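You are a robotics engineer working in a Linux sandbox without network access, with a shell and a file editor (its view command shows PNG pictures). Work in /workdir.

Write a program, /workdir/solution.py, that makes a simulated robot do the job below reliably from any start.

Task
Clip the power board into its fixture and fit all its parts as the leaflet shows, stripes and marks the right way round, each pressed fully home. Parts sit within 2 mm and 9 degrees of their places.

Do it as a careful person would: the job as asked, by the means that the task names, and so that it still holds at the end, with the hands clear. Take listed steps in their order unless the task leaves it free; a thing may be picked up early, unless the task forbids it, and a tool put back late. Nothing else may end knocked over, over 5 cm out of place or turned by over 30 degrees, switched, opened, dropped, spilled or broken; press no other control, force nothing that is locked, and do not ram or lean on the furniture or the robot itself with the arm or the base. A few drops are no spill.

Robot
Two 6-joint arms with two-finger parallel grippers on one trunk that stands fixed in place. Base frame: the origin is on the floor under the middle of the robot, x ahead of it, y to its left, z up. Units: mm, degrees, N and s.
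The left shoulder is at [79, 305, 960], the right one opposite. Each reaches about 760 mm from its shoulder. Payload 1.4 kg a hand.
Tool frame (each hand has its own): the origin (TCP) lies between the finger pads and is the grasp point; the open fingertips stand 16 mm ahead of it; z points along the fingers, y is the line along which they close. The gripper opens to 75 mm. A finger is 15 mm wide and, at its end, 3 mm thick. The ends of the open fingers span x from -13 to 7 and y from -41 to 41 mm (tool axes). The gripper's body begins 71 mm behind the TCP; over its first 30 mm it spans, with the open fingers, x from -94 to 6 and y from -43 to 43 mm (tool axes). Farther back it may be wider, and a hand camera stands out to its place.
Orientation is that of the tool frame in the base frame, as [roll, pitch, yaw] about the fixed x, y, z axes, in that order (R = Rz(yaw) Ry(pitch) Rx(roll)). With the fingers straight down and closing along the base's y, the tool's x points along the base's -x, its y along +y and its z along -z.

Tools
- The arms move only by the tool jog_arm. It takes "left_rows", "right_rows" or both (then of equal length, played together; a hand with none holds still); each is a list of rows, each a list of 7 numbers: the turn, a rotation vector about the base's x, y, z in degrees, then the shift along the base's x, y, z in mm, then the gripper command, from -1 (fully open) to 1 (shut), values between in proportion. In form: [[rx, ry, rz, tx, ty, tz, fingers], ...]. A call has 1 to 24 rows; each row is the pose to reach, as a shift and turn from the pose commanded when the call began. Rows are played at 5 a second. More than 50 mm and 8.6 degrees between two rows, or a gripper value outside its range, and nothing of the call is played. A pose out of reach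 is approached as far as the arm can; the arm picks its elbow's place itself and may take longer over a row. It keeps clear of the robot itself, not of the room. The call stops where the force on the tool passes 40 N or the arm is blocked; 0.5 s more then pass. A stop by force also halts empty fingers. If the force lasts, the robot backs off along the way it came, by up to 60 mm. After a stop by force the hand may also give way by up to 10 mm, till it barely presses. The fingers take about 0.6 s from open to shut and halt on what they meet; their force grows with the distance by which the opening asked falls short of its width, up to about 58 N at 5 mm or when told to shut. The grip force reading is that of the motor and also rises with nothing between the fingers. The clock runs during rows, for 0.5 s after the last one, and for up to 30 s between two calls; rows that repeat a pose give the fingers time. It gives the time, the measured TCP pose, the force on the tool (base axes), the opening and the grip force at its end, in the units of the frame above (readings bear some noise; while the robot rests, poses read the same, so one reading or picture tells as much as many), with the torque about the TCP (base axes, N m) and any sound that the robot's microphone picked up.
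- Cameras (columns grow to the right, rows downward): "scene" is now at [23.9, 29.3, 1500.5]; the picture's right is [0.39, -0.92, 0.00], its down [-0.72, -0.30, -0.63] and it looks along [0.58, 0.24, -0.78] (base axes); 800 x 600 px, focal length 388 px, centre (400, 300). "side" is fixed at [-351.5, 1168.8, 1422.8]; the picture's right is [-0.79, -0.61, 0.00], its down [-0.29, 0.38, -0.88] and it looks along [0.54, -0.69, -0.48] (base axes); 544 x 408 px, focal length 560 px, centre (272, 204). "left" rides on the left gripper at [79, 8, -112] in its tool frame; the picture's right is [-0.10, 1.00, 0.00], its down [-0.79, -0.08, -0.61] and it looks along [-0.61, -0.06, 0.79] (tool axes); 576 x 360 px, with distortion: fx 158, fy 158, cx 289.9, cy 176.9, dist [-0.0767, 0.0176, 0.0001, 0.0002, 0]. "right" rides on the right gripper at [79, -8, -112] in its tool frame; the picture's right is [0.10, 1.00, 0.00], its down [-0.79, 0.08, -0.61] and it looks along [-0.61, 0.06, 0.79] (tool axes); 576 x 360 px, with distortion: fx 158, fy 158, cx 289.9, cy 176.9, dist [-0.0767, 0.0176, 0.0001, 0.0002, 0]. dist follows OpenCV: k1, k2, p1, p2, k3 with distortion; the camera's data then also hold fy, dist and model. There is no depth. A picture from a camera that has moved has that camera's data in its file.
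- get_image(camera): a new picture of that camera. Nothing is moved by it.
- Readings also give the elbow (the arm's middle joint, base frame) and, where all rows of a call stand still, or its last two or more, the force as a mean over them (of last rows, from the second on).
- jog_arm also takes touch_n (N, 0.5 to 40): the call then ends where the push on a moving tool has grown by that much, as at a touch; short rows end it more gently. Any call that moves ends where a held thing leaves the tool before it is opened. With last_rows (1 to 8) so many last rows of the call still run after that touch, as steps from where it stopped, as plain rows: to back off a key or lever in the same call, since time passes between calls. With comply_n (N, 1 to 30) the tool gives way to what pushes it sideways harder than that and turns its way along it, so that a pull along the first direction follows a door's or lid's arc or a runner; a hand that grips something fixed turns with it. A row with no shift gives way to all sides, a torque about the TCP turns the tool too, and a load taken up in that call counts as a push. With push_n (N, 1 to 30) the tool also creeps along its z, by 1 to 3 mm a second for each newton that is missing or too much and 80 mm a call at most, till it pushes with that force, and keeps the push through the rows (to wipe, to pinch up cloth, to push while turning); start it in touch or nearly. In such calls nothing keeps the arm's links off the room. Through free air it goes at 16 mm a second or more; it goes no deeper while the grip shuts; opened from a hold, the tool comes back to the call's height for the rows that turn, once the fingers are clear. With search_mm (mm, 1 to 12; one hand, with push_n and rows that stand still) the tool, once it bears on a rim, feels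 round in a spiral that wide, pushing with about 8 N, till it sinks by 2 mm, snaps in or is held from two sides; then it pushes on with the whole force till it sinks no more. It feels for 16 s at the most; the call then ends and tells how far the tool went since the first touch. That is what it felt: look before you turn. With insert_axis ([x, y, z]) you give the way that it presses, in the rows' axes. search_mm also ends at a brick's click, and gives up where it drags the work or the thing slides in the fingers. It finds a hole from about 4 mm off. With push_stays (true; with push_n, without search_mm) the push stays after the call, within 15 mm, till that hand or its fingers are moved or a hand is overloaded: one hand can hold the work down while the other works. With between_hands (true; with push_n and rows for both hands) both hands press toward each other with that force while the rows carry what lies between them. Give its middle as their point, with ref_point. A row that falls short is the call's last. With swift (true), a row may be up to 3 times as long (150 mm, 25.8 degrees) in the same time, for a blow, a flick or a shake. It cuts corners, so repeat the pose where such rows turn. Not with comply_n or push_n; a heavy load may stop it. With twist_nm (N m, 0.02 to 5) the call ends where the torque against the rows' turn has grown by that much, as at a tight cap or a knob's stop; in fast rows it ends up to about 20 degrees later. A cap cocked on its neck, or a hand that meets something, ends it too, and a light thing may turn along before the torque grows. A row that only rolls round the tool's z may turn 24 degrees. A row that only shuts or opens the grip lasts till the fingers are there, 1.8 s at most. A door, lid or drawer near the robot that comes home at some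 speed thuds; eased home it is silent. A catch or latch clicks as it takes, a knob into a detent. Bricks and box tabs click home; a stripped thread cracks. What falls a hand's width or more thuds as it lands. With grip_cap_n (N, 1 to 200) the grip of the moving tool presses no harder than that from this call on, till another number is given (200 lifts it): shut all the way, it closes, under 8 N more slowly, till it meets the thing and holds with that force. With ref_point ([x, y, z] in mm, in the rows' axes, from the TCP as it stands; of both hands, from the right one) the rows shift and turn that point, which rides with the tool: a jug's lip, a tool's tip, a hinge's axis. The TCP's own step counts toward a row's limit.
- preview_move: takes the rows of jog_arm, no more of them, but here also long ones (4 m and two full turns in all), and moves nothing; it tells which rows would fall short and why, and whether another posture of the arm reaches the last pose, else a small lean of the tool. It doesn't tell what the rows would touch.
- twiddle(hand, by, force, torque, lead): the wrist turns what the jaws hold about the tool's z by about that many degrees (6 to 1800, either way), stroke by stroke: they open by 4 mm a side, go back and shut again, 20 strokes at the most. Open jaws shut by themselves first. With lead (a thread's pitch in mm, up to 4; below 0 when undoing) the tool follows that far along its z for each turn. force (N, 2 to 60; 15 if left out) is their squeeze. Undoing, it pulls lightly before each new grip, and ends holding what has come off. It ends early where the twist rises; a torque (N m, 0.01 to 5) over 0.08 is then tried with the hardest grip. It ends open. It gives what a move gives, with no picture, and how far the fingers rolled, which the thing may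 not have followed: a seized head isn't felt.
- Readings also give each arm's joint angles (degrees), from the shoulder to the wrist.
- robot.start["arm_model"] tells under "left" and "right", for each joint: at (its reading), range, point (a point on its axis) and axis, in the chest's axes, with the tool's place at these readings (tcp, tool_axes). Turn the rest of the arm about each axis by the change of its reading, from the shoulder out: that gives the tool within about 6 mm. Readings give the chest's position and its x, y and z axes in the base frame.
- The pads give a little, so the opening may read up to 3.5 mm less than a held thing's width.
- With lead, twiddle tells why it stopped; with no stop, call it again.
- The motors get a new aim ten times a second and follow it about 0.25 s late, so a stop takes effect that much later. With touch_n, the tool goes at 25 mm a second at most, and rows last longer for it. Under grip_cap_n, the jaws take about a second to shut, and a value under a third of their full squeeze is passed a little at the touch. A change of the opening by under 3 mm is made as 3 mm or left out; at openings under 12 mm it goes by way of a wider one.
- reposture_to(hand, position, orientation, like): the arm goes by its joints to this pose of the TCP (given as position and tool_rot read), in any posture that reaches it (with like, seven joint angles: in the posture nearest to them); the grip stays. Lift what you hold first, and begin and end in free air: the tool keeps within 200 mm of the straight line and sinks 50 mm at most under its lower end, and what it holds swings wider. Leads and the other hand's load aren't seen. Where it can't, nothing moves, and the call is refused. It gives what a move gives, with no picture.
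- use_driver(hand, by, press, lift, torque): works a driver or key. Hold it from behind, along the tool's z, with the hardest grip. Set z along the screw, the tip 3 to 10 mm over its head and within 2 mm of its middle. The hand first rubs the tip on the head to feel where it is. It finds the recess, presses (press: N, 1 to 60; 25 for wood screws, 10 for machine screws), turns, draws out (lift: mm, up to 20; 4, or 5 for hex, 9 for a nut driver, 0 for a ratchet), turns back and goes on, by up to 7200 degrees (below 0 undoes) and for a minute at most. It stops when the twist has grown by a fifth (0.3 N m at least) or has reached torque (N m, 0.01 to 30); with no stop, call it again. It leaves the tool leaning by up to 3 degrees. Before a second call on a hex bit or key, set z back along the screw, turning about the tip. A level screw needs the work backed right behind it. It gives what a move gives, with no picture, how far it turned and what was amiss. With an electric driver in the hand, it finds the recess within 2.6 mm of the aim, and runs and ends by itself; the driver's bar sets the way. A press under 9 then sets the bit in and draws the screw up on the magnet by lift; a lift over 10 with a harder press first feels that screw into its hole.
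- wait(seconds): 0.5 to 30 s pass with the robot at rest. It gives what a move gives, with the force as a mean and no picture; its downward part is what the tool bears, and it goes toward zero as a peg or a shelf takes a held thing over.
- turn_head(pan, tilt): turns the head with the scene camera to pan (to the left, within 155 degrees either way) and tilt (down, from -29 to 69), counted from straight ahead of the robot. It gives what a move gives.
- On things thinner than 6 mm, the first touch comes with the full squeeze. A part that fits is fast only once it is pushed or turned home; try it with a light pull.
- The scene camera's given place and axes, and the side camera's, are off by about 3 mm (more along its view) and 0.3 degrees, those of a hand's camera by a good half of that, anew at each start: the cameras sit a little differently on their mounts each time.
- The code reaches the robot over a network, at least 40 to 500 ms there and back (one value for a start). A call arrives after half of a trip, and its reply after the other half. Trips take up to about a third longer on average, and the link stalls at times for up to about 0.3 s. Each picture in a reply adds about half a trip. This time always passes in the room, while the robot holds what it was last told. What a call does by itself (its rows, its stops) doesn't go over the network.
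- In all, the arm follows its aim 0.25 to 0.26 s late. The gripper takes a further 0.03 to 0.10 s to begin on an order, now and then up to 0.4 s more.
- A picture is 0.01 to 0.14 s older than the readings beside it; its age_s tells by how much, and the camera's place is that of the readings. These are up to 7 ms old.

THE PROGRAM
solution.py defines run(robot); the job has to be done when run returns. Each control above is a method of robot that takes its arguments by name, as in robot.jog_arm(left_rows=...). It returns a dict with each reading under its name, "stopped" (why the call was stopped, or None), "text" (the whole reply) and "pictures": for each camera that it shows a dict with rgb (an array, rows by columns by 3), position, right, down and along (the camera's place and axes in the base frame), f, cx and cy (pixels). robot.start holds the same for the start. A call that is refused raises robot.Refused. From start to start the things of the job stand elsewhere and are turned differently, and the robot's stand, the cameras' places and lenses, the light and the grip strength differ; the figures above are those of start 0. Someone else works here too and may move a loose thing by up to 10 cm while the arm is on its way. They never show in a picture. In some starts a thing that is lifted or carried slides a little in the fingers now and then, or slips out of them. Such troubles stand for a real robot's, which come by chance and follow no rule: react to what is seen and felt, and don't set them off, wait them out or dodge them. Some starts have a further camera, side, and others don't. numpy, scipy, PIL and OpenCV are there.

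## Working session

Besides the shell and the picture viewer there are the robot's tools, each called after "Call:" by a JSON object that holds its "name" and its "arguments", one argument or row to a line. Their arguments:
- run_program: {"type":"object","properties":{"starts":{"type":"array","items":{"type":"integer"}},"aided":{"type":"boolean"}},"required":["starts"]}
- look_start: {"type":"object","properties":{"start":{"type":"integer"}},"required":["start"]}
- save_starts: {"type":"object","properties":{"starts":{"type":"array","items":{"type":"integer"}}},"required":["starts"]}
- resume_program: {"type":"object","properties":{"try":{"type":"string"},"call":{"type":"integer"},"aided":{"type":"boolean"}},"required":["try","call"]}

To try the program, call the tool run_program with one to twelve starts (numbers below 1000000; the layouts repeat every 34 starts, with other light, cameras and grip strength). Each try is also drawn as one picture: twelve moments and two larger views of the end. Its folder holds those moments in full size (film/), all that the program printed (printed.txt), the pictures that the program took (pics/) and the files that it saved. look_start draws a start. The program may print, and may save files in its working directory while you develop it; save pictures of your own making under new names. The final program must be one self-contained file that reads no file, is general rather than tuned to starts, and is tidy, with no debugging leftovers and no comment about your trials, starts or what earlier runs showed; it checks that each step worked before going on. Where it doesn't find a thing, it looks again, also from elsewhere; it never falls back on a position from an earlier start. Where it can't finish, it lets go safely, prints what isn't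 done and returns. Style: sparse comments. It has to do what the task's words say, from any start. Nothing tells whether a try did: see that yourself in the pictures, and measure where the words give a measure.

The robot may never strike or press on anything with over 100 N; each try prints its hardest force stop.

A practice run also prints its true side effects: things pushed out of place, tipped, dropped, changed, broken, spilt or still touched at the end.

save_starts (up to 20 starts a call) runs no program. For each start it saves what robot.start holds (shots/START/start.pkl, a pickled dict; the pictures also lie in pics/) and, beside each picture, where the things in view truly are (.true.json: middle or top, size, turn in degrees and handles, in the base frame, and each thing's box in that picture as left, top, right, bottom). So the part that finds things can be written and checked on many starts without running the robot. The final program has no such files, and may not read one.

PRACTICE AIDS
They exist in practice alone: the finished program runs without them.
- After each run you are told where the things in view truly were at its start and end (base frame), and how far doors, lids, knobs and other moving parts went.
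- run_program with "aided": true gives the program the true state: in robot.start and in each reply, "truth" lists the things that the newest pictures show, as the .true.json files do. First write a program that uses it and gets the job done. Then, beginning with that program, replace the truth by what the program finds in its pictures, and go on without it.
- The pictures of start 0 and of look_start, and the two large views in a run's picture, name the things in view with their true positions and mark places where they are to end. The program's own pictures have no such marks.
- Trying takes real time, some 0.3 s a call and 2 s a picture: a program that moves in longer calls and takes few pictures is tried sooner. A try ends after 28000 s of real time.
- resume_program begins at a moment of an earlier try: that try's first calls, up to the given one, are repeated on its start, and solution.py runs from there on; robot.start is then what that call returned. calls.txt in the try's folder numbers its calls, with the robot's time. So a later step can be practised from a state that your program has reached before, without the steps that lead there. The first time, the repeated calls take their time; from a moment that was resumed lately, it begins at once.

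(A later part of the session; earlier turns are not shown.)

```bash
cd /workdir && cat src/b_models.py
```

```text
# ---------------------------------------------------------------- shapes of the things

# Typical colour of a face that looks up, and how far a face may depart from it.
PAINTS = {
    "white": ((175, 170, 165), 25), "black": ((34, 33, 35), 20), "metal": ((125, 125, 127), 70),
    "purple": ((55, 36, 102), 15), "brown": ((80, 46, 38), 15), "blue": ((40, 100, 175), 15),
    "green": ((50, 135, 68), 15), "orange": ((165, 80, 35), 15), "yellow": ((190, 165, 45), 15),
    "copper": ((100, 66, 40), 25), "core": ((42, 98, 62), 20), "alloy": ((130, 130, 133), 40),
    "resist": ((26, 82, 45), 25), "ink": ((170, 112, 142), 25), "brass": ((110, 90, 35), 30),
    "amber": ((200, 135, 50), 20), "frame": ((52, 50, 56), 30), "floor": ((85, 86, 86), 30),
    "rail": ((135, 135, 133), 50), "pink": ((175, 115, 130), 20), "lid": ((125, 128, 135), 40),
    "finger": ((42, 41, 42), 25), "shade": ((55, 55, 56), 40), "chrome": ((85, 90, 98), 50),
    "steel": ((135, 135, 136), 20), "hollow": ((66, 64, 60), 20),
}
PAINT = {name: k for k, name in enumerate(PAINTS)}
COLOURS = np.array([c for c, _ in PAINTS.values()], np.float32)
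LEEWAY = np.array([d for _, d in PAINTS.values()], np.float32)
GLITTER = np.array([{"copper": 0.92, "chrome": 4}.get(name, 0) for name in PAINTS], np.float32)
CORNERS = np.array(list(itertools.product((-1, 1), repeat=3)), float)


class Solid:
    """A box, or a cylinder along one of its axes."""

    planes = np.zeros((0, 4))

    def __init__(self, paint, x, y, z, axis=None):
        span = np.array([(-s, s) if np.isscalar(s) else s for s in (x, y, z)], float)
        self.paint, self.axis = PAINT[paint], axis
        self.centre, self.half = span.mean(1), np.abs(span[:, 1] - span[:, 0]) / 2
        self.corners = self.centre + CORNERS * self.half

    def outline(self):
        """Points whose hull is the solid."""
        if self.axis is None:
            return self.corners
        ring = [(math.cos(a), math.sin(a), end) for a in rad(np.arange(0, 360, 15)) for end in (-1, 1)]
        return self.centre + np.roll(ring, self.axis + 1, 1) * self.half

    def distance(self, P):
        d = np.abs(P - self.centre) - self.half
        if self.axis is not None:
            a, b = (self.axis + 1) % 3, (self.axis + 2) % 3
            d = np.stack([d[..., self.axis], np.hypot(P[..., a] - self.centre[a], P[..., b] - self.centre[b]) - self.half[a]], -1)
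        return norm(np.maximum(d, 0), axis=-1) + np.minimum(d.max(-1), 0)


class Wedge(Solid):
    """The hull of some points."""

    def __init__(self, paint, points):
        points = np.array(points, float)
        super().__init__(paint, *zip(points.min(0), points.max(0)))
        self.corners = points
        self.planes = np.unique(ConvexHull(points).equations.round(5), axis=0)

    def distance(self, P):
        return (P @ self.planes[:, :3].T + self.planes[:, 3]).max(-1)


def near(c, r):
    return c - r, c + r


def post(paint, x, y, r, z):
    return Solid(paint, near(x, r), near(y, r), z, 2)


class Model:
    """Solids in a thing's own frame; marks(points, normals, paints) recolours spots on them."""

    def __init__(self, solids, marks=None, ink=None):
        self.solids, self.marks, self.ink = solids, marks, ink
        corners = np.concatenate([s.corners for s in solids])
        self.box = Solid("black", *zip(corners.min(0), corners.max(0)))

    def distance(self, P):
        return np.min([s.distance(P) for s in self.solids], 0)

    @cached_property
    def hull(self):
        points = np.concatenate([s.outline() for s in self.solids])
        return points[ConvexHull(points).vertices]

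    @cached_property
    def middle(self):
        return np.average([s.centre for s in self.solids], 0, [s.half.prod() for s in self.solids])

    def resting(self, down):
        """The pose on a level with one side down and the middle over the origin."""
        R = rx(math.pi) if down[2] > 0.999 else rotation(unit(np.cross(down, -UP)) * math.acos(-down[2]))
        return pose(R, [*-(R @ self.middle)[:2], -(self.hull @ R[2]).min()])


def mark(paints, where, paint):
    paints[where] = PAINT[paint]


PIN = 5.0


def pins(places):
    return [post("metal", x, y, 0.55, (-PIN + 0.3, 0)) for x, y in places]


def capacitor(paint, r, height, pitch):
    def marks(P, N, paints):
        lid = (N[:, 2] > 0.9) & (np.hypot(P[:, 0], P[:, 1]) < r - 1.2)
        mark(paints, lid, "lid")
        mark(paints, lid & (P[:, 0] < -0.45 * r), "white")
        mark(paints, (P[:, 0] < -0.87 * r) & (np.abs(N[:, 2]) < 0.5) & (P[:, 2] < height - 0.6), "white")
    return Model([post(paint, 0, 0, r, (0.4, height))] + pins([(-pitch / 2, 0), (pitch / 2, 0)]), marks)


def terminal(paint, ways):
    xs = 10.0 * (np.arange(ways) - (ways - 1) / 2)

    def marks(P, N, paints):
        off = np.abs(P[:, :1] - xs).min(1)
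        mark(paints, (N[:, 2] > 0.9) & (np.hypot(off, P[:, 1] - 2.2) < 1.1), "black")
        mark(paints, (N[:, 1] < -0.9) & (off < 2.9) & (np.abs(P[:, 2] - 7) < 3.5), "black")
    body = Wedge(paint, [(s * 5 * ways, y, z) for s in (-1, 1) for y, z in ((-7, 0), (-7, 13.4), (-3.3, 19), (7, 19), (7, 0))])
    return Model([body] + [post("steel", x, 2.2, 2.6, (18, 20.1)) for x in xs] + pins([(x, 0) for x in xs]), marks)


def header():
    def marks(P, N, paints):
        mark(paints, (N[:, 2] > 0.9) & (np.abs(P[:, 0]) < 4.1) & (np.abs(P[:, 1]) < 10.2), "hollow")
    return Model([Solid("white", 5.9, 12, (0, 15)), Solid("white", (5.9, 8), 4, (7, 15))] + pins([(0, -6), (0, 6)]), marks)


def relay():
    def marks(P, N, paints):
        top = (N[:, 2] > 0.9) & (np.abs(P[:, 1]) < 5.7)
        mark(paints, top & (np.abs(P[:, 0] + 11.5) < 2), "white")
        mark(paints, top & (np.abs(P[:, 0] - 2.5) < 8.5) & (np.abs(P[:, 1]) < 1.6) & (P[:, 0] % 1 < 0.45), "white")
    return Model([Solid("blue", 14.5, 6.5, (0, 20.5))] + pins([(-10, -3.75), (-10, 3.75), (10, 0)]), marks)


def choke():
    def marks(P, N, paints):
        ring = paints == PAINT["copper"]
        r = np.hypot(P[:, 0], P[:, 2] - 15)
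        mark(paints, ring & (np.abs(P[:, 0]) < 0.41 * r), "core")
        mark(paints, ring & (r < 4), "black")
    return Model([Solid("white", 12.9, 9, (0, 3)), Solid("copper", 12.7, 6.9, near(15, 12.7), 1),
                  Solid("white", 1, 7.6, (3, 27.8))] + pins(itertools.product((-9, 9), (-6, 6))), marks)


def transformer():
    def marks(P, N, paints):
        top = (N[:, 2] > 0.9) & (P[:, 2] > 31)
        mark(paints, top & (np.abs(P[:, 0]) < 15.6) & (np.abs(P[:, 1]) < 5.5), "yellow")
        mark(paints, top & (np.hypot(P[:, 0] + 18, P[:, 1] + 3.5) < 2.9), "white")
        mark(paints, (N[:, 1] < -0.9) & (np.abs(P[:, 0]) < 7) & (np.abs(P[:, 2] - 17) < 4.5), "lid")
    z = (6, 29.8)
    coil = [Solid("yellow", 14.5, 11.5, z), Solid("yellow", 9.5, 16.5, z)]
    coil += [post("yellow", x, y, 5, z) for x in (-9.5, 9.5) for y in (-11.5, 11.5)]
    legs = pins([(-12, -13), (12, -13), (-12, 13), (0, 13), (12, 13)])
    return Model([Solid("black", 21, 7.5, (0, 32)), Solid("black", 18.5, 17.5, (0, 4.5))] + coil + legs, marks)


def regulator():
    def marks(P, N, paints):
        mark(paints, (np.abs(P[:, 0]) < 16.5) & (P[:, 1] > -3.1) & (P[:, 1] < 10) & (np.abs(N[:, 2]) < 0.5), "shade")
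    fins = [Solid("alloy", near(x, 0.8), (-4, 11.5), (0, 39)) for x in np.linspace(-16.2, 16.2, 7)]
    device = [Solid("black", 8, (-11.5, -6.5), (6, 26))]
    legs = pins([(-14, 3.8), (14, 3.8), (-5, -9.4), (0, -9.4), (5, -9.4)])
    return Model([Solid("alloy", 17, (-6.5, -3), (0, 39))] + fins + device + legs, marks)


def fuse():
    def marks(P, N, paints):
        mark(paints, np.abs(P[:, 0]) > 9.7, "alloy")
        mark(paints, np.abs(P[:, 0]) > 11.5, "chrome")
    return Model([Solid("white", 19, 5, 5, 0)], marks)


INK_STEP = 0.25
HOLDER = np.array([-16.0, -7.0])


def silkscreen():
    """How much white there is on the board, as a picture."""
    k = 4 / INK_STEP
    img = np.zeros((int(130 * k), int(200 * k)), np.uint8)

    def at(x, y):
        return round((x + 100) * k), round((65 - y) * k)

    def disc(x, y, r, value=255, start=0, end=360):
        cv2.ellipse(img, at(x, y), (round(r * k),) * 2, 0, start, end, value, -1)

    def patch(x, y, w, h, value=255):
        cv2.rectangle(img, at(x - w / 2, y - h / 2), at(x + w / 2, y + h / 2), value, -1)

    def text(words, x, y, w, h):
        sheet = np.zeros((90, 60 * len(words)), np.uint8)
        cv2.putText(sheet, words, (10, 70), cv2.FONT_HERSHEY_SIMPLEX, 2, 255, 8)
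        u, v, du, dv = cv2.boundingRect(sheet)
        (a, b), (c, d) = at(x - w / 2, y + h / 2), at(x + w / 2, y - h / 2)
        img[b:d, a:c] = cv2.resize(sheet[v:v + dv, u:u + du], (c - a, d - b), interpolation=cv2.INTER_AREA)

    for slot in SLOTS:
        kind, (x, y) = KINDS[slot.kind], slot.place
        w, h = kind.outline
        if kind.axis == 2:
            disc(x, y, w / 2 + 0.3)
            disc(x, y, w / 2 - 0.3, 0)
            disc(x, y, w / 2, 255, 90 + slot.turn, 270 + slot.turn)
        elif w:
            patch(x, y, w + 0.6, h + 0.6)
            patch(x, y, w - 0.6, h - 0.6, 0)
        if slot.kind == "relay":
            patch(x - w / 2 + 1.4, y, 2.8, h)
        for hole in slot.holes():
            disc(*hole, 2.4, 170)
            disc(*hole, 1.15, 0)
    patch(91, -7, 3.2, 8.2)
    disc(-5, 31, 2.2)
    for x in (-92, 92):
        disc(x, -58, 3.6, 170)
        disc(x, -58, 2.2, 0)
    cv2.fillConvexPoly(img, np.array([at(-97, 62), at(-85, 62), at(-97, 50)]), 235)
    for words, x, y, w in (("C1", -68, 52, 8.6), ("C2", -32, 52, 8.8), ("U2", 70, 52.2, 8.8), ("L1", -66.2, 6.8, 8),
                           ("C3", 31.8, 5.8, 8.8), ("C4", 56.9, 5.8, 9), ("J3", 82, 9.6, 8.2), ("F1", -16, -19, 8),
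                           ("J1", -64.2, -34.2, 7.8), ("K1", -20, -34.6, 8.8), ("K2", 19, -34.6, 9), ("J2", 64, -34.2, 8),
                           ("PWR-48", -10.9, -60, 22), ("REV B", 12.3, -60, 17.4)):
        text(words, x, y, w, 5 if len(words) == 2 else 4)
    img = cv2.resize(img, None, fx=0.25, fy=0.25, interpolation=cv2.INTER_AREA)
    return cv2.GaussianBlur(img.astype(np.float32) / 255, (0, 0), 0.8)


def board_model():
    x, y = HOLDER
    holder = [Solid("black", near(x, 22), near(y, 8), (0, 8))]
    holder += [Solid("black", near(x + s * 21, 1), near(y, 4.2), (8, 14.5)) for s in (-1, 1)]
    holder += [Solid("brass", near(x + s * 14.4, 3.5), near(y + t * 6.3, 0.9), (8, 19.5)) for s in (-1, 1) for t in (-1, 1)]
    return Model([Solid("resist", 100, 65, (-1.6, 0))] + holder, ink=silkscreen())


def fixture_model():
    def marks(P, N, paints):
        x, y = P[:, 0], P[:, 1]
        top = (N[:, 2] > 0.9) & (np.abs(P[:, 2]) < 0.1)
        mark(paints, top & (x > -117.8) & (y - 82 > 1.3 * (x + 103.3)), "yellow")
        mark(paints, top & (np.abs(x - 1.5) < 48) & (np.abs(y + 74) < 2.6), "lid")
        screw = np.hypot(np.abs(np.abs(x) - 80) - 40, np.abs(y) - 86) < 1.6
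        mark(paints, screw & (N[:, 2] > 0.9), "black")
    solids = [Solid("floor", 100, 65, (-12, -10.3))]
    for s in (-1, 1):
        solids += [Solid("frame", (s * 100.5, s * 130), 90, (-12, 0)), Solid("frame", 100.5, (s * 65.5, s * 90), (-12, 0)),
                   Solid("frame", (s * 95, s * 100.5), 65.5, (-12, -1.8)), Solid("frame", 95, (s * 60, s * 65.5), (-12, -1.8)),
                   Solid("frame", (s * 86, s * 95), (-60, -52), (-12, -1.8)), post("metal", s * 92, -58, 1.6, (-2, 1.5)),
                   Solid("rail", 130, (s * 82, s * 90), (0, 4))]
        solids += [Solid("floor", (s * 130, s * 146), near(y, 10), (-12, -9)) for y in (-60, 60)]
    return Model(solids, marks)


def clip_model():
    return Model([Solid("amber", (-7.5, 15.3), 4.9, (0.3, 3.4)), Solid("amber", (-6.5, 14.4), 2.1, (3.4, 15.5)),
                  post("metal", 0, 0, 2, (15, 16))])


# Sections of a finger: z, the x of its slanted edge, its inner and its outer face.
FINGER = (16, -5, 0, 2.9), (-8, -26.5, 0.7, 6.8), (-46, -70, 3.2, 22.3), (-52, -94, 3.2, 27), (-66, -94, 3.2, 27)
EDGE = 6.5


def leaflet_model():
    def marks(P, N, paints):
        x, z = P[:, 0], P[:, 2]
        mark(paints, (np.abs(np.abs(np.abs(x) - 100) - 50) < 41) & (np.abs(z % 81 - 34) < 22) & (z < 230) & ((z > 80) | (x < -100)), "floor")
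        mark(paints, (np.abs(np.abs(x - 53) - 79) < 53) & (np.abs(z - 46) < 29), "black")
    return Model([Wedge("white", [(x, y + t, z) for x in (-211, 211) for y, z in ((0, 0), (150, 266)) for t in (0, 6)])], marks)


def wing(pivot, turn):
    """A swing clip on the fixture, from open at 0 degrees to shut at 90."""
    return pose(rz(np.sign(pivot[1]) * rad(90 + np.sign(pivot[0]) * turn)), (*pivot, 0))


@lru_cache(32)
def fingers(gap, pieces=2):
    return Model([Wedge("finger", [(x, s * (gap / 2 + y), z) for z, slant, *faces in FINGER[k:k + 2] for x in (slant, EDGE) for y in faces])
                  for s in (-1, 1) for k in range(pieces)])


@lru_cache(32)
def gripper(hand, gap, camera=True):
    y = 9 * SIDE[hand]
    body = [Solid("finger", (-94, 7), 43, (-92, -65)), post("finger", -44, 0, 29, (-200, -92))]
    stalk = [Solid("finger", (-20, 90), near(y, 10), (-130, -113)), Solid("finger", (73, 103), near(y, 12), (-139, -109))]
    return Model(fingers(gap, 4).solids + body + stalk * camera)


@lru_cache(64)
def bulk(hand, gap, leeway=0):
    """Balls (x, y, z, radius) that fill the gripper; leeway lets it swing by some degrees about the fingertips."""
    balls = []
    for z in (14.6, 11, 7, 2, -4, -11, -19, -28, -39, -54):
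        slant, inner, outer = (np.interp(-z, [-f[0] for f in FINGER], [f[k] for f in FINGER]) for k in (1, 2, 3))
        r = (outer - inner) / 2
        for x in np.linspace(slant + r, EDGE - r, int((EDGE - slant) / (2.5 + 1.3 * r)) + 1):
            balls += [(x, s * (gap / 2 + inner + r), z, r + max(-0.04 * z, 0)) for s in (-1, 1)]
    balls += [(x, y, -78, 20) for x in (-81, -56, -31, -6) for y in (-30, -10, 10, 30)]
    balls += [(-44, 0, z, 34) for z in (-110, -140, -170)] + [(x, 9 * SIDE[hand], -122, 13) for x in (0, 20, 40, 60)]
    balls = np.array(balls + [(88, 9 * SIDE[hand], -124, 19)])
    balls[:, 3] += rad(leeway) * np.hypot(balls[:, 0], balls[:, 2] - 16)
    return balls


class Pinch(Solid):
    """Two opposite faces to grip: those of a box across one axis."""

    def __init__(self, across, x, y, z):
        super().__init__("black", x, y, z)
        self.across = across


@dataclass(eq=False)
class Kind:
    """A sort of part: its outline on the board, its grips, its flattest side, and the axis that it is round about."""
    model: Model
    outline: tuple = (0, 0)
    pinches: tuple = ()
    down: tuple = (0, 0, -1)
    axis: int = None
    marked: bool = True
    makeshift: tuple = ()
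    vague: float = 0.4

    @cached_property
    def ends(self):
        box = self.model.box
        return Pinch(2 if self.axis is None else self.axis, *zip(box.centre - box.half, box.centre + box.half))

    def spins(self, step):
        return [np.eye(4)] if self.axis is None else list(pose(about(self.axis, rad(np.arange(0, 360, step)))))

    @cached_property
    def alike(self):
        """Turns that change nothing."""
        return np.array([np.eye(4)] if self.marked else [pose(rz(a)) @ S for a in (0, math.pi) for S in self.spins(15)])

    @cached_property
    def flips(self):
        """Turns that leave the bulk as it is, but not the marks or the pins."""
        centre = pose(None, self.model.middle)
        halves = [np.eye(4)] + [pose(about(k, math.pi)) for k in (range(3) if self.axis is None else (0,))]
        turns = [centre @ H @ S @ inv(centre) for H in halves for S in self.spins(30)]
        return [T for T in turns if angle(T, self.alike).min() > 1]

    @cached_property
    def rests(self):
        """The ways in which the part can lie on a level, the likeliest first."""
        downs = []
        for down in [S[:3, :3] @ self.down for S in self.spins(45)] + [*np.eye(3), *-np.eye(3)] * (self.axis != 0):
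            if all((self.alike[:, :3, :3] @ other @ down).max() < 0.9 for other in downs):
                downs.append(down)
        return [self.model.resting(down) for down in downs]

    @cached_property
    def steady(self):
        """The rests on which it doesn't topple."""
        ways = rz(rad(np.arange(0, 360, 10)))[:, :, 0]
        feet = [P[P[:, 2] < 0.6] for P in (apply(T, self.model.hull) for T in self.rests)]
        return [T for T, P in zip(self.rests, feet) if ((P @ ways.T).max(0).min() > 1.5 if self.axis is None else abs(T[2, self.axis]) < 0.1)]

    def oddity(self, T):
        """From 0 for the likeliest way to lie to 1 for one that needs a prop."""
        tilts = [deg(math.acos(min(rest[2, :3] @ T[2, :3], 1))) for rest in self.steady]
        return min((min(tilts) / 16) ** 2 + 0.3 * (np.argmin(tilts) > 0), 1) if self.axis is None else 0


@dataclass
class Slot:
    kind: str
    place: tuple
    turn: int = 0

    @property
    def seat(self):
        return pose(rz(rad(self.turn)), (*self.place, 13 * (self.kind == "fuse")))

    def holes(self):
        legs = [s.centre for s in KINDS[self.kind].model.solids if s.centre[2] < -1]
        return [(rz(rad(self.turn)) @ c)[:2] + self.place for c in legs]


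KINDS = {
    "header": Kind(header(), (14, 25.6), (Pinch(1, 6, 12, (0, 15)),), (0.94, 0, -0.342), makeshift=(Pinch(0, (-6, 8), 4, (7, 14)),)),
    "fuse": Kind(fuse(), (0, 0), (Pinch(1, 17, 5.1, 1.5),), axis=0, marked=False, vague=1.2),
    "choke": Kind(choke(), (27.8, 19.6), (Pinch(1, 10, 7.5, (6, 26)), Pinch(0, 12.5, 7, (12, 18))), marked=False),
    "small capacitor": Kind(capacitor("purple", 8, 24.8, 7.5), (18, 18), (Pinch(1, 1.5, 8, (0, 25)),), (-1, 0, 0), 2),
    "relay": Kind(relay(), (31, 14.8), (Pinch(1, 14.5, 6.5, (0, 20.5)), Pinch(0, 14.5, 6.5, (0, 20.5)))),
    "four-way terminal": Kind(terminal("orange", 4), (41.8, 15.6), (Pinch(1, 20, 7, (0, 15)), Pinch(0, 20, 7, (0, 19))), (0, -1, 0)),
    "three-way terminal": Kind(terminal("green", 3), (32, 15.6), (Pinch(1, 15, 7, (0, 15)), Pinch(0, 15, 7, (0, 19))), (0, -1, 0)),
    "transformer": Kind(transformer(), (43.6, 36.8), (Pinch(1, 9.5, 16.5, (6, 29)), Pinch(0, 21, 7.5, (0, 32)))),
    "regulator": Kind(regulator(), (35.8, 26), (Pinch(0, 17, (-6.5, 11.5), (0, 39)), Pinch(1, 8, 11.5, (6, 26))), (0, -1, 0)),
    "large capacitor": Kind(capacitor("brown", 12.5, 40.5, 10), (26.8, 26.8), (Pinch(1, 1.5, 12.5, (0, 40.5)),), (-1, 0, 0), 2),
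}
SLOTS = [
    Slot("header", (82, -7)), Slot("fuse", tuple(HOLDER)),
    Slot("choke", (-66, -7)), Slot("small capacitor", (32, -7)), Slot("small capacitor", (57, -7), 180),
    Slot("relay", (-20, -46)), Slot("relay", (19, -46)),
    Slot("four-way terminal", (64, -46)), Slot("three-way terminal", (-64, -46)),
    Slot("transformer", (20, 35)),
    Slot("regulator", (70, 35)), Slot("large capacitor", (-32, 35)), Slot("large capacitor", (-68, 35)),
]
BOARD = Kind(board_model(), (0, 0), tuple(Pinch(axis, near(HOLDER[0], 22), near(HOLDER[1], 8), (0, 7)) for axis in (0, 1)))
LUMP = Kind(Model([post("black", 0, 0, 20, (0, 32))]))
PIVOTS = list(itertools.product((-109, 109), (-28, 28)))
FIXTURE, CLIP = fixture_model(), clip_model()
OPEN_FIXTURE = Model(FIXTURE.solids + [Solid("amber", near(x, s.half[1]), y + np.sign(y) * np.array(near(s.centre[0], s.half[0])),
                                             near(s.centre[2], s.half[2])) for x, y in PIVOTS for s in CLIP.solids[:2]], FIXTURE.marks)
LEAFLET = leaflet_model()
PLATES = (Model([Solid("pink", 100, 90, (0, 9)), Solid("pink", (-98, -60), (-61, -43), (9, 18))]), Model([Solid("pink", 120, 32, (0, 9))]))
REST = Model([Solid("white", 75, 45, (0, 3))] + [Solid("white", (s * 63, s * 75), 45, (0, 22)) for s in (-1, 1)])
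SEAT = pose(None, (0, 0, 0.9))
PLINTH = Model([Solid("black", (-75, 160), 414, (878, 895)), post("black", 0, 0, 110, (0, 880)), post("black", -46, 0, 45, (890, 1450))]
               + [post("black", 60, y, 55, (890, 1000)) for y in (-300, 300)])
```

```bash
cd /workdir && cat src/d_robot.py src/e_grasps.py
```

```text
# ---------------------------------------------------------------- the robot and what it knows

class Trouble(Exception):
    """A step did not go as it should."""


class Belief:
    """The joint uncertainty of the arms' errors and the things' poses."""

    def __init__(self):
        self.cov, self.spans = np.zeros((0, 0)), {}

    def reset(self, owner, cov):
        if owner not in self.spans:
            self.spans[owner] = slice(len(self.cov), len(self.cov) + len(cov))
            self.cov = np.pad(self.cov, (0, len(cov)))
        span = self.spans[owner]
        self.cov[span], self.cov[:, span] = 0, 0
        self.cov[span, span] = cov

    def of(self, owner):
        return self.cov[self.spans[owner], self.spans[owner]]

    def blur(self, owner, cov, first=0, keep=1.0):
        span = slice(self.spans[owner].start + first, self.spans[owner].start + first + len(cov))
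        self.cov[span] *= keep
        self.cov[:, span] *= keep
        self.cov[span, span] += cov

    def effect(self, owner, J, first=0):
        H, start = np.zeros((6, len(self.cov))), self.spans[owner].start + first
        H[:, start:start + J.shape[1]] = J
        return H

    def update(self, H, before, after, change):
        K = self.cov @ H.T @ np.linalg.inv(before)
        self.cov -= K @ (before - after) @ K.T
        self.cov = (self.cov + self.cov.T) / 2
        for owner, span in self.spans.items():
            owner.correct(K[span] @ change)


class Thing:
    """Something to be moved; its pose T is given in the tool frame while an arm holds it."""

    def __init__(self, belief, name, kind, T, cov):
        self.belief, self.name, self.kind, self.model = belief, name, kind, kind.model
        self.width, self.rivals, self.eyes, self.slot = 0, [], [], None
        self.put(T, cov)

    def put(self, T, cov, holder=None):
        self.T, self.holder, self.gauged = T, holder, None
        self.belief.reset(self, cov)

    def correct(self, change):
        self.T = self.T @ twist(change)

    @property
    def world(self):
        return self.holder.tool @ self.T if self.holder else self.T

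    @property
    def middle(self):
        return apply(self.world, self.model.middle)

    @property
    def grasp(self):
        return Grasps(inv(self.T)[None], np.array([self.width]), np.zeros(1))

    def doubt(self, shift, turn):
        """A spread about the middle, along the axes of the world or of the tool that holds it."""
        return spread(shift, turn, pose(self.T[:3, :3].T, self.model.middle))

    @property
    def doubtful(self):
        return any(score > -40 for _, score in self.rivals)

    def suspect(self, flips, score):
        """Takes further ways in which the part may be turned into account."""
        for F in flips:
            known = np.array([np.eye(4)] + [way for way, _ in self.rivals])
            if angle(F @ self.kind.alike[:, None], known).min() > 20:
                self.rivals.append((F, score))

    def unsettle(self):
        """Allows for a round part having rolled."""
        for S in self.kind.spins(30):
            self.suspect([S], -angle(S, np.eye(4)) / 6)

    def effect(self):
        H = self.belief.effect(self, np.eye(6))
        return H + adjoint(inv(self.T)) @ self.holder.effect() if self.holder else H


TIP = np.array([0.0, 0.0, 12.0])
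MIDDLE = pose(None, (450, 0, 760))
WOBBLE = spread(1.3, 0.35, pose(None, (-20, 0, -60)))


class Arm:
    """One arm. Its errors are those of its stand, its joints' zeros, the posture at hand and its camera's seat."""

    def __init__(self, rig, hand):
        self.rig, self.hand, self.belief = rig, hand, rig.belief
        self.errors, self.droop, self.lag = np.zeros(24), rad([0, -0.1, -0.12, 0, 0, 0]), np.zeros(6)
        self.order, self.q, self.opening, self.strain, self.clamped, self.adrift = None, None, 75.0, np.zeros(6), 0, False
        self.belief.reset(self, block_diag(spread(15, 1), np.diag(rad([2.0] * 6) ** 2), WOBBLE, spread(2.5, 0.25)))

    def read(self, reply, anew):
        self.reading = pose(Rotation.from_euler("xyz", reply[self.hand + "_tool_rot"], degrees=True).as_matrix(),
                            reply[self.hand + "_position"])
        self.force, self.gap = np.array(reply[self.hand + "_force"]), reply[self.hand + "_finger_gap"]
        q = inverse(self.hand, self.reading)
        if self.q is not None:
            moved = np.abs(q - self.q)
            keep = math.exp(-deg(moved.sum()) / 90)
            self.errors[12:18] *= keep
            self.belief.blur(self, (1 - keep ** 2) * WOBBLE, 12, keep)
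            pull = np.tanh((inverse(self.hand, self.order) - self.droop - self.strain / STIFFNESS - q) / (0.4 * FRICTION))
            self.lag = np.where(moved > rad(0.6), pull, np.clip(self.lag + (q - self.q) / BACKLASH, -1, 1))
        if anew:
            self.order = self.reading
        self.q, self.bent = q, sag(self.hand, q) - BACKLASH * self.lag - GIVE * self.strain

    def correct(self, change):
        self.errors += change

    @property
    def stand(self):
        return MIDDLE @ twist(self.errors[:6]) @ inv(MIDDLE)

    def poses(self, q):
        """Where the tool truly is at these readings."""
        return self.stand @ forward(self.hand, q + self.errors[6:12] + self.bent) @ twist(self.errors[12:18])

    def joints(self, T):
        """The readings at which the tool is truly at these poses."""
        q = inverse(self.hand, inv(self.stand) @ T @ inv(twist(self.errors[12:18]))) - self.errors[6:12]
        return q - (sag(self.hand, q) if q.ndim == 1 else self.bent)

    @property
    def tool(self):
        return self.poses(self.q)

    @property
    def tip(self):
        return apply(self.tool, TIP)

    @property
    def eye(self):
        return apply(self.tool, self.seat[:3, 3])

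    @property
    def seat(self):
        return mount(self.hand) @ twist(self.errors[18:])

    def effect(self):
        """How the errors move the tool, in its own frame."""
        frames = links(self.hand, self.q + self.errors[6:12])
        ways, points = axes(self.hand, frames)
        back = inv(frames[-1])
        by_joints = adjoint(back) @ np.vstack([np.cross(points, ways).T, ways.T])
        return self.belief.effect(self, np.hstack([adjoint(back @ MIDDLE), by_joints, np.eye(6)]))

    def play(self, orders, **options):
        """Runs through poses of the robot's own reckoning; tells whether nothing held it up."""
        for k in range(0, len(orders), 24):
            part = orders[k:k + 24]
            rows = [[*deg(rotvec(T[:3, :3] @ self.order[:3, :3].T)).tolist(), *(T[:3, 3] - self.order[:3, 3]).tolist(), self.squeeze]
                    for T in part]
            reply = self.rig.robot.jog_arm(**{self.hand + "_rows": rows}, **options)
            short = "out of reach" in reply["text"]
            if reply["stopped"] or short:
                self.strain, self.adrift = np.zeros(6), True
                self.rig.take(reply, self)
                if short:
                    self.reset()
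            else:
                self.order = part[-1]
                self.rig.take(reply)
            if self.gap < self.clamped - 4:
                raise Trouble(f"the {self.hand} hand lost its hold")
            if reply["stopped"] or short:
                return False
        return True

    def follow(self, path, push=0.0, at=None, **options):
        """Runs through joint angles, leading each joint by its friction, and comes to bear down on a point."""
        most, last, orders = FRICTION + BACKLASH, self.q - BACKLASH * self.lag - GIVE * self.strain, []
        give, before = GIVE + 1 / STIFFNESS, self.strain
        lead = np.clip(inverse(self.hand, self.order) - last - self.droop - give * before, -most, most)
        ways, points = axes(self.hand, links(self.hand, self.q + self.errors[6:12]))
        lever = apply(inv(self.stand), self.tip if at is None else at) - points
        self.strain = np.cross(ways, lever) @ (-push / 1000 * self.stand[2, :3])
        for q, strain in zip(path, np.linspace(before, self.strain, len(path) + 1)[1:]):
            share = np.minimum(np.abs(q - last) / rad(0.08), 1)
            lead, last = lead + share * (most * np.sign(q - last) - lead), q
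            orders.append(forward(self.hand, np.clip(q + lead + self.droop + give * strain, *(LIMITS + (0.005, -0.005)).T)))
        return self.play(fill(self.order, orders), **options)

    def glide(self, *goals, step=15, **options):
        """Moves the tool along straight lines."""
        return self.follow([self.joints(T) for T in fill(self.tool, goals, step, step / 3)], **options)

    def settle(self, goal, within=1.0, step=8):
        """Glides to a pose, and makes up for what friction leaves short."""
        for _ in range(4):
            if not self.glide(goal, step=step):
                raise Trouble(f"the {self.hand} hand was stopped")
            if (miss := norm(self.tip - apply(goal, TIP))) < within:
                return
        if miss > 2.5 + within:
            self.adrift = True
            raise Trouble(f"the {self.hand} hand doesn't get to where it should")

    def bear(self, push, at=None):
        """Goes over to a downward force where the tool stands."""
        return self.follow([self.joints(self.tool)] * int(2 + max(push, 2 * norm(self.strain)) / 4), push, at)

    def reset(self):
        """Makes the robot's order known again, in free air; edges away from the trunk if that is refused."""
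        robot, self.adrift = self.rig.robot, False
        for _ in range(4):
            self.order, turn = self.reading, Rotation.from_matrix(self.reading[:3, :3]).as_euler("xyz", degrees=True)
            try:
                return self.rig.take(robot.reposture_to(hand=self.hand, position=self.order[:3, 3].tolist(), orientation=turn.tolist(),
                                                        like=self.rig.reply[self.hand + "_joint angles"]))
            except robot.Refused:
                away = [15, 0, 8] if berth(self.hand, self.q) < 50 else [0, 10 * SIDE[self.hand], 15]
                self.rig.take(robot.jog_arm(**{self.hand + "_rows": [[0, 0, 0, *away, self.squeeze]]}), self)

    @property
    def squeeze(self):
        return float(np.clip(1 - self.opening / 37.5, -1, 1))

    def grip(self, opening, **options):
        self.opening, self.clamped = opening, 0
        self.play([self.order], **options)


def fill(start, goals, step=49, turn=8.4):
    """Poses along straight lines through the goals, in steps of limited size."""
    poses = []
    for goal in goals:
        d, v = goal[:3, 3] - start[:3, 3], Rotation.from_matrix(goal[:3, :3] @ start[:3, :3].T).as_rotvec()
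        n = math.ceil(max(norm(d) / step, deg(norm(v)) / turn, 1))
        poses += [pose(rotation(v * k / n) @ start[:3, :3], start[:3, 3] + d * k / n) for k in range(1, n + 1)]
        start = goal
    return poses


class Rig:
    """The robot's controls and cameras."""

    def __init__(self, robot):
        self.robot, self.reply, self.belief, self.snapped = robot, robot.start, Belief(), False
        self.arms = {hand: Arm(self, hand) for hand in SIDE}
        self.lenses = {name: Lens(robot.start["pictures"][name]) for name in ("scene", *SIDE)}
        for arm in self.arms.values():
            arm.read(robot.start, True)

    def take(self, reply, stopped=None):
        self.reply = reply
        self.snapped |= "heard: snap" in reply["text"]
        for arm in self.arms.values():
            arm.read(reply, arm is stopped)

    def picture(self, name):
        data = self.robot.get_image(camera=name)["pictures"][name]
        R = Rotation.from_matrix(np.stack([data["right"], data["down"], data["along"]], 1)).as_matrix()
        return Picture(self.lenses[name], data["rgb"], pose(R, data["position"]))


# ---------------------------------------------------------------- room and grasps

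def clearance(poses, balls, obstacles, most=30.0):
    """How far balls that ride on each of some poses stay from the obstacles, up to a most."""
    P = apply(poses, balls[:, :3]).reshape(-1, 3).astype(np.float32)
    radii = np.tile(balls[:, 3], len(poses))
    gaps = np.full(len(P), most)
    for model, T in obstacles:
        Q = apply(inv(T), P)
        close = np.flatnonzero((np.abs(Q - model.box.centre) - model.box.half).max(1) - radii < gaps)
        if len(close):
            gaps[close] = np.minimum(gaps[close], model.distance(Q[close]) - radii[close])
    return gaps.reshape(len(poses), -1).min(1) if len(poses) else gaps


def height(poses, balls):
    return (poses[:, 2, :3] @ balls[:, :3].T - balls[:, 3]).min(1) + poses[:, 2, 3] - TABLE


def apart(hand, q, other):
    """Room between the arms' links, at joint angles of one and of the other."""
    gaps = norm(limbs(hand, q)[..., None, :] - limbs(OTHER[hand], other)[..., None, :, :], axis=-1) - 85
    gaps[..., -2:, -2:] = np.inf
    return gaps.min((-1, -2))


def rim(model, T):
    """Small balls on the edges of a thing."""
    P = np.concatenate([model.hull[::len(model.hull) // 24 + 1], model.box.corners * 0.5 + model.middle * 0.5])
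    if model.box.half.max() > 50:
        P = np.concatenate([P, [(x, y, -0.8) for x in np.linspace(-100, 100, 11) for y in np.linspace(-65, 65, 8)]])
    return np.c_[apply(T, P), np.zeros(len(P))]


@dataclass
class Grasps:
    """Tool poses in a part's frame, the part's width there, and what each costs."""
    T: np.ndarray
    width: np.ndarray
    cost: np.ndarray

    def __getitem__(self, which):
        return Grasps(self.T[which], self.width[which], self.cost[which])

    def __len__(self):
        return len(self.T)

    def plus(self, cost):
        """These grasps with a further cost, the cheapest first, without the impossible ones."""
        total = self.cost + cost
        return Grasps(self.T, self.width, total)[np.argsort(total)[:np.isfinite(total).sum()]]

    def sample(self, n):
        return self[draw(self.cost, n)]

    @staticmethod
    def join(sets):
        return Grasps(*(np.concatenate([getattr(s, name) for s in sets]) for name in ("T", "width", "cost")))


CHANCE = np.random.default_rng(0)


def draw(costs, n):
    """Which n to look into: mostly cheap ones."""
    return np.argsort(costs - 0.3 * CHANCE.gumbel(size=len(costs)))[:n]


def tight(gap, least):
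    return np.where(gap > least, (2.2 / np.maximum(gap - least + 1.5, 1)) ** 2, np.inf)


def together(hand, givers, takers):
    """The cost of both grippers being on a part, for each pair of grasps."""
    rel = inv(givers.T)[:, None] @ takers.T
    gaps = np.where(rel[..., 2, 2] < 0.6, 8.0, -1.0)
    for a, b in itertools.product(np.unique(givers.width), np.unique(takers.width)):
        for own, other, count in ((a, b + 10, 16), (a + 6, b, 16), (a, b + 10, None), (a + 6, b, None)):
            which = (gaps > 3) & (givers.width == a)[:, None] & (takers.width == b)
            room = clearance(rel[which], bulk(OTHER[hand], other)[:count], [(gripper(hand, own), np.eye(4))], 8.0)
            gaps[which] = np.minimum(gaps[which], room)
    return tight(gaps, 3)


def weakness(kind, face, T):
    """From 0 for a full grip to over 1 for one that can't be trusted."""
    u, v = (face.across + 1) % 3, (face.across + 2) % 3
    steps = np.linspace(-0.92, 0.92, 12)
    spots = np.tile(face.centre, (144, 1))
    spots[:, [u, v]] += np.array(list(itertools.product(steps, steps))) * face.half[[u, v]]
    x, _, z = np.moveaxis(apply(inv(T), spots), -1, 0)
    touch = (z < 16) & (z > -4) & (x < EDGE) & (x > FINGER[0][1] + 0.9 * (z - 16))
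    count = touch.sum(1) + 1e-6
    centre = touch @ spots / count[:, None]
    reach = np.sqrt(np.maximum(touch @ (spots * spots).sum(1) / count - (centre * centre).sum(1), 1e-6))
    narrow = min(face.half[u], face.half[v])
    area = count / 36 * face.half[u] * face.half[v] * max(3.5 / narrow, 1)
    off = norm((centre - kind.model.middle)[:, [k for k in (u, v) if k != 2]], axis=1) * (kind is not BOARD)
    return (2.0 / reach) ** 2 + (35 / area) ** 2 + (off / 9) ** 2


@lru_cache(None)
def grasps(kind, rough=False):
    """Ways to hold a part; the rough ones, end to end, only serve to move it on the table."""
    sets = []
    for face in (kind.ends, *kind.makeshift) if rough else kind.pinches:
        a, u, v = face.across, (face.across + 1) % 3, (face.across + 2) % 3
        n = 12000 if kind.axis is None else 60000
        turn, flip = CHANCE.uniform(0, 2 * math.pi, n), CHANCE.choice((-1, 1), n)
        y, z = flip[:, None] * np.eye(3)[a], np.outer(np.cos(turn), np.eye(3)[u]) + np.outer(np.sin(turn), np.eye(3)[v])
        x = np.cross(y, z)
        tip = face.centre + CHANCE.uniform(-1, 1, (n, 3)) * np.maximum(face.half, 7) * (np.arange(3) != a)
        T, width = pose(np.stack([x, y, z], -1), tip - 16 * z - 0.75 * x), round(2 * face.half[a])
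        cost = np.concatenate([weakness(kind, face, some) for some in np.array_split(T, n // 3000)])
        found = Grasps(T, np.full(n, width), cost + rough)[(cost < 1.3) & (((tip - face.centre) * z).sum(1) < 9)]
        found = found[np.concatenate([clearance(some, bulk("left", width), [(kind.model, np.eye(4))], 1.0) > -1.2
                                      for some in np.array_split(found.T, n // 3000)])]
        if kind.axis is not None:
            found.T = pose(about(kind.axis, CHANCE.uniform(0, math.pi, len(found)))) @ found.T
        sets.append(found)
    return Grasps.join(sets)
```

```bash
cd /workdir && cat src/f_cell.py
```

```text
# ---------------------------------------------------------------- the bench: looking and moving about

SURE = 60


class View:
    """A picture from a hand's camera, good until something moves."""

    def __init__(self, bench, arm):
        self.bench, self.arm, self.shot = bench, arm, bench.rig.picture(arm.hand)

    def picture(self, thing=None):
        return Picture(self.shot.lens, self.shot.rgb, self.arm.tool @ self.arm.seat, self.bench.in_the_way(thing, self.arm))

    def expect(self, thing, T):
        """How the errors shift a thing against the camera, and how unsure that makes its place in the picture."""
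        arm, belief = self.arm, self.bench.belief
        camera = adjoint(inv(arm.seat)) @ arm.effect() + belief.effect(arm, np.eye(6), 18)
        H = thing.effect() - adjoint(inv(T) @ arm.tool @ arm.seat) @ camera
        middle = thing.model.middle
        sight = apply(inv(T) @ arm.tool @ arm.seat, (0, 0, 0)) - middle
        size = thing.model.box.half.max()
        noise = spread(0.15, 0.08 + 8 / size, pose(None, middle))
        noise[:3, :3] += np.outer(sight, sight) * (thing.kind.vague / size) ** 2
        return H, H @ belief.cov @ H.T + noise

    def measure(self, thing, start=None):
        picture, T, model = self.picture(thing), thing.world, thing.model
        cov, size = self.expect(thing, T)[1], model.box.half.max()
        points, root = np.r_[[model.middle], model.box.corners], np.linalg.cholesky(cov)
        moves = np.array([picture.project(apply(T @ twist(d), points)) - picture.project(apply(T, points)) for d in root.T])
        doubt, starts = np.median(np.sqrt((moves ** 2).sum((0, 2)))), [start]
        scales = [s for s in (4, 2.5, 1.5, 0.8) if s < doubt and s < 0.12 * size] + [0, 0]
        if start is None and doubt > 0.8 + 1.2 * scales[0]:
            sight = thing.middle - self.arm.eye
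            search = Search(picture, thing.middle, norm(model.box.half), min(2.5 * doubt * norm(sight) / picture.lens.f, 60), sight)
            for _, found in search.best(model, [T @ pose(rz(a)) for a in ((-0.1, 0, 0.1) if size > 90 else (0,))], 1):
                J, off = moves[:, 0], picture.project(apply(found, model.middle)) - picture.project(thing.middle)
                starts += [found if size > 90 else T @ twist(root @ J @ np.linalg.solve(J.T @ J + 0.1 * np.eye(2), off))] * int(norm(off) > 1.5)
        return max((fit(picture, model, T, cov, scales, start) for start in starts), key=lambda found: found.gain)

    def accept(self, thing, found):
        H, cov = self.expect(thing, thing.world)
        self.bench.belief.update(H, cov, found.cov, untwist(inv(thing.world) @ found.T))
        thing.eyes.append(apply(inv(thing.world), self.arm.eye))

    def weigh(self, part):
        """Counts the picture for and against the other ways in which a part may be turned."""
        picture, T, loose = self.picture(part), part.world, spread(1, 4, pose(None, part.model.middle))
        cov, ways = self.expect(part, T)[1] + loose, [(np.eye(4), 0.0)] + part.rivals
        starts, fits = [self.measure(part).T], [Estimate(T, cov, gain=-np.inf)] * len(ways)
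        for start in starts:
            anew = [fit(picture, part.model, T @ F, carried(cov, inv(F)), (0.7, 0, 0), start @ F) for F, _ in ways]
            fits = [max(pair, key=lambda found: found.gain) for pair in zip(fits, anew)]
            best = int(np.argmax([found.gain for found in fits]))
            if best and len(starts) < 2:
                starts.append(fits[best].T @ inv(ways[best][0]))
        scores = np.array([score + found.gain - (0 if part.holder else 30 * part.kind.oddity(found.T)) for (_, score), found in zip(ways, fits)])
        best = int(np.argmax(scores))
        self.bench.weighed(part, ways, fits)
        if fits[best].match < 0.4:
            return
        F = ways[best][0]
        part.rivals = [(inv(F) @ way, score - scores[best]) for k, ((way, _), score) in enumerate(zip(ways, scores))
                       if k != best and score > scores[best] - SURE]
        if best:
            part.put(part.T @ F, carried(self.bench.belief.of(part) + loose, inv(F)), part.holder)

    def observe(self, thing, least=0.5):
        found = self.measure(thing)
        seen = found.match + min(found.presence, 0.8) / 2 > least + 0.3 and found.presence > 0.2
        if seen:
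            self.accept(thing, found)
        self.bench.note(self, thing, found)
        return seen

    def take_bearings(self):
        """Corrects the arm by the board, if enough of that is in sight."""
        board = self.bench.board
        P = apply(inv(self.arm.tool @ self.arm.seat) @ board.T, [(x, y, 0) for x in (-70, 0, 70) for y in (-45, 0, 45)])
        inside = (np.abs(P[:, :2]) < P[:, 2:] * (1.7, 1.1)).all(1)
        return inside.sum() > 4 and unit(self.arm.eye - board.middle)[2] > 0.35 and self.observe(board, 0.55)

    def outline(self, part):
        """Where a part that the camera's own hand holds is in the picture."""
        picture = self.picture(part)
        found = fit(picture, part.model, part.world, part.doubt((2.5, 0.3, 2.5), (0.5, 6, 0.5)))
        self.bench.note(self, part, found)
        return picture.project(apply(found.T, part.model.hull))


def hidden(model, T, cameras, blockers):
    """The share of a thing that is out of each camera's sight."""
    spots = apply(T, model.middle + CORNERS * model.box.half * 0.6)
    lines = spots[:, None] + (cameras[:, None, None] - spots[:, None]) * np.geomspace(0.05, 0.9, 12)[:, None]
    blocked = clearance(pose(None, lines.reshape(-1, 3)), np.array([(0, 0, 0, 1.5)]), blockers, 1.0) < 0
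    return blocked.reshape(lines.shape[:3]).any(2).mean(1)


def parking(hand):
    s = SIDE[hand]
    return inverse(hand, pose(aim(75 * s, 10), (150, 610 * s, 1000)))


class Bench:
    """The arms among the things on the table."""

    def __init__(self, robot):
        self.rig = Rig(robot)
        self.arms, self.belief = self.rig.arms, self.rig.belief
        self.fixture, self.board, self.clips, self.mounted = None, None, {}, False
        self.parts, self.furniture, self.hiders, self.unknown = [], [], [], []

    def note(self, view, thing, found):
        pass

    def weighed(self, part, ways, fits):
        pass

    def held(self, arm):
        return next((thing for thing in [self.board] + self.parts if thing and thing.holder is arm), None)

    def loose(self, *skip):
        return [(thing.model, thing.world) for thing in [self.board] + self.parts if thing and thing not in skip]

    def clip_poses(self):
        return [(CLIP, self.fixture.T @ wing(pivot, turn)) for pivot, turn in self.clips.items()]

    def hands(self, *skip):
        return [(gripper(arm.hand, round(arm.gap)), arm.tool) for arm in self.arms.values() if arm not in skip]

    def in_the_way(self, thing, arm):
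        """What may hide a thing from an arm's camera."""
        hands = self.hands(arm) + [(gripper(arm.hand, round(arm.gap), False), arm.tool)]
        if thing is self.fixture:
            return hands + self.loose()
        return hands + self.loose(thing, self.board) + (self.clip_poses() if thing is self.board else [])

    def obstacles(self, *skip):
        bolted = [(FIXTURE, self.fixture.T)] + self.clip_poses() if self.fixture else []
        return [(PLINTH, np.eye(4))] + self.furniture + self.hiders + self.unknown + bolted + self.loose(*skip)

    def room(self, arm, poses, alone=False):
        """Clearance of a hand and its load at some poses; alone, the other arm doesn't count."""
        load, balls, other = self.held(arm), bulk(arm.hand, round(max(arm.gap, arm.opening))), self.arms[OTHER[arm.hand]]
        if load:
            balls = np.r_[balls, rim(load.model, load.T)]
        obstacles = self.obstacles(load) + ([] if alone else self.hands(arm))
        room = np.minimum(clearance(poses, balls, obstacles, 40.0), height(poses, balls))
        q = arm.joints(poses)
        return np.min([room, berth(arm.hand, q) + 22] + ([] if alone else [apart(arm.hand, q, other.q)]), 0)

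    def route(self, arm, goal):
        """Rows that lead to some joint angles over everything, slower where there is little room."""
        start, end, best = arm.tool, arm.poses(goal), None

        def via(T, h, way):
            home = unit((150, 250 * SIDE[arm.hand], 0) - T[:3, 3] * (1, 1, 0))
            return shifted(T, h * (UP, UP + home, 0.3 * UP - T[:3, 2])[way])

        for rise, fall, way in ((0, 0, 0), (40, 0, 0), (0, 40, 0), (40, 40, 0), (0, 70, 2), (70, 70, 2), (90, 90, 0), (70, 70, 1),
                                (150, 150, 0), (130, 130, 1), (130, 130, 2)):
            stops = [via(T, h, way) for T, h in ((start, rise), (end, fall)) if h]
            stops = [arm.q, *map(arm.joints, stops), goal]
            stops = np.clip(stops, *LIMITS.T)
            path = np.concatenate([stops[:1]] + [np.linspace(a, b, int(deg(np.abs(b - a).max()) / 2) + 5)[1:] for a, b in zip(stops, stops[1:])])
            poses = arm.poses(path)
            room, P = self.room(arm, poses), poses[:, :3, 3]
            need = np.minimum(np.minimum(room[0] + 0.3 * norm(P - P[0], axis=1), room[-1] + 0.3 * norm(P - P[-1], axis=1)) - 2, 25)
            if best is None or (room - need).min() > best[0]:
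                best = (room - need).min(), path, poses, room
            if best[0] >= 0:
                break
        if best[0] < -3:
            return None
        _, path, poses, room = best
        pace = np.clip(1.2 * room[1:], 10, 42)
        rows = np.r_[0, np.cumsum(np.maximum(norm(np.diff(poses[:, :3, 3], axis=0), axis=1), 6 * angle(poses[1:], poses[:-1])) / pace + 1e-6)]
        at = np.linspace(0, rows[-1], math.ceil(rows[-1]) + 1)[1:]
        return np.stack([np.interp(at, rows, q) for q in path.T], 1)

    def travel(self, arm, goal, opening=None):
        """Takes a hand to a pose, or to joint angles; the other arm makes way if it has to."""
        goal, other = goal if goal.ndim == 1 else arm.joints(goal), self.arms[OTHER[arm.hand]]
        arm.opening = arm.opening if opening is None else opening
        for last in (False, True):
            if arm.adrift and self.room(arm, arm.tool[None])[0] > 8:
                arm.reset()
            path = self.route(arm, goal)
            if path is not None and arm.follow([*path, goal]):
                if arm.adrift or norm(arm.tip - apply(arm.poses(goal), TIP)) > 9:
                    arm.reset()
                    return arm.settle(arm.poses(goal), 3)
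                moved = np.abs(path[-1] - path[max(len(path) - 3, 0)]) > rad(1)
                arm.droop = np.clip(arm.droop + 0.15 * moved * (goal + BACKLASH * arm.lag - arm.q), -0.008, 0.008)
                return
            if last or self.held(other) or np.abs(goal - parking(arm.hand)).max() < 0.01:
                break
            self.park(other)
        raise Trouble(f"the {arm.hand} arm has no clear way")

    def park(self, arm):
        if np.abs(arm.q - parking(arm.hand)).max() > 0.1:
            self.travel(arm, parking(arm.hand))

    def make_way(self, arm, place):
        """Parks the other arm if it is near a place."""
        other = self.arms[OTHER[arm.hand]]
        if norm((np.r_[limbs(other.hand, other.q), [other.tip]] - place)[:, :2], axis=1).min() < 190:
            self.park(other)

    def viewpoints(self, arm, place, distances, yaws, leans, rolls=(0,), offs=(12,), asides=(0,)):
        """Reachable tool poses from which the camera sees a place, clear of its own fingers."""
        radial = deg(math.atan2(place[1] - 300 * SIDE[arm.hand], place[0] - 60))
        distance, yaw, lean, roll, off, aside = (g.ravel() for g in np.meshgrid(distances, np.add(yaws, radial), leans, rolls, offs, asides))
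        R, sight = aim(yaw, lean, roll), distance[:, None] * (ry(rad(-off)) @ rx(rad(aside)) @ UP)
        poses = pose(R, place - (R @ (mount(arm.hand)[:3, 3] + sight)[..., None])[..., 0])
        return poses[(slack(arm.hand, arm.joints(poses)) > 6) & (height(poses, bulk(arm.hand, 75)) > 25)]

    def vantages(self, arm, thing):
        """Poses for a good look at a thing that adds to the last one, the best first."""
        place, T, size = thing.middle, thing.world, max(norm(thing.model.box.half) / 50, 1)
        poses = self.viewpoints(arm, place, np.array((120, 160, 210, 270)) * size ** 0.5, range(-90, 91, 30), range(-10, 56, 13),
                                offs=(0, 17), asides=(-30, 0, 30))
        cameras = apply(poses, arm.seat[:3, 3])
        far = norm(place - cameras, axis=1)
        sight = (place - cameras) / far[:, None]
        cost = far / 110 / size + 0.3 * np.abs(arm.joints(poses) - arm.q).max(1) + np.maximum(sight[:, 2] + 0.5, 0) * 3
        cost += 0.6 * np.maximum(sight @ T[:3, 2] + 0.4, 0) + sum(2 * (sight @ unit(place - apply(T, eye))) ** 2 for eye in thing.eyes[-1:])
        uv = self.rig.lenses[arm.hand].project(apply(inv(poses @ arm.seat), apply(T, thing.model.box.corners)))
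        cost += np.maximum(np.abs(uv - self.rig.lenses[arm.hand].centre) - (230, 155), 0).max((1, 2)) / 20
        cost += 3 * hidden(thing.model, T, cameras, self.loose(thing, self.board) + self.unknown + self.hiders[:1])
        return poses[np.argsort(cost)]

    def face(self, arm, thing, shun=()):
        """Takes a hand's camera to a good look at a thing, keeping off some shapes; tells whether there is one."""
        poses, busy = self.vantages(arm, thing)[:200], self.held(self.arms[OTHER[arm.hand]]) is not None
        room = np.minimum(self.room(arm, poses, not busy), clearance(poses, bulk(arm.hand, round(arm.gap)), shun)) if len(poses) else []
        for last in (busy, True):
            for T in poses[np.greater(room, 24)][:8]:
                if self.route(arm, arm.joints(T)) is not None:
                    self.travel(arm, T)
                    return True
            if last:
                return False
            self.park(self.arms[OTHER[arm.hand]])

    def seat_camera(self, arm):
        """Finds how the camera sits, and how sharp it is, from its view of the open fingers."""
        view, cov = View(self, arm), self.belief.of(arm)[18:, 18:]
        shot, model = view.shot, fingers(round(arm.gap))
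        picture = Picture(shot.lens, shot.rgb, arm.seat, [(Model([Solid("black", (-100, 30), 80, (-90, -38))]), np.eye(4))])
        J = -adjoint(arm.seat)
        cov = J @ cov @ J.T + spread(0.1, 0.03)
        found = fit(picture, model, np.eye(4), cov, (2, 1, 0, 0))
        if found.match > 0.6:
            self.belief.update(self.belief.effect(arm, J, 18), cov, found.cov, untwist(found.T))
            self.focus(Picture(shot.lens, shot.rgb, picture.camera, picture.others), model, found.T)
        return found.match > 0.6

    @staticmethod
    def focus(picture, model, T):
        def match(softness):
            picture.lens.softness = softness
            return fit(picture, model, T, spread(0.2, 0.05), (0,)).match
        picture.lens.softness = max((0.45, 0.6, 0.75, 0.9, 1.1, 1.35), key=match)

    def calibrate(self, arm):
        """Learns an arm's errors by looking at the fixture from several sides."""
        place = self.fixture.T[:3, 3]
        poses = self.viewpoints(arm, place, (240, 330), range(-75, 76, 25), (-10, 10, 30, 50), (-20, 0, 20))
        joints = arm.joints(poses[(poses[:, 2, 3] > TABLE + 120) & (self.room(arm, poses, True) > 25)])
        picks = [int(np.argmin(norm(joints - joints.mean(0), axis=1)))]
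        while len(picks) < min(7, len(joints)):
            picks.append(int(np.argmax(norm(joints[:, None] - joints[picks], axis=2).min(1))))
        seated, seen, first = False, 0, picks[0]
        while picks:
            pick = first if first in picks else min(picks, key=lambda k: np.abs(joints[k] - arm.q).max())
            picks.remove(pick)
            self.travel(arm, joints[pick], 75)
            seated = seated or self.seat_camera(arm)
            seen += View(self, arm).observe(self.fixture, 0.45)
            if seen < 3:
                self.belief.blur(arm, spread(2.0, 0.2))
        if seen < 4:
            raise Trouble(f"the {arm.hand} camera can't make out the fixture")
```

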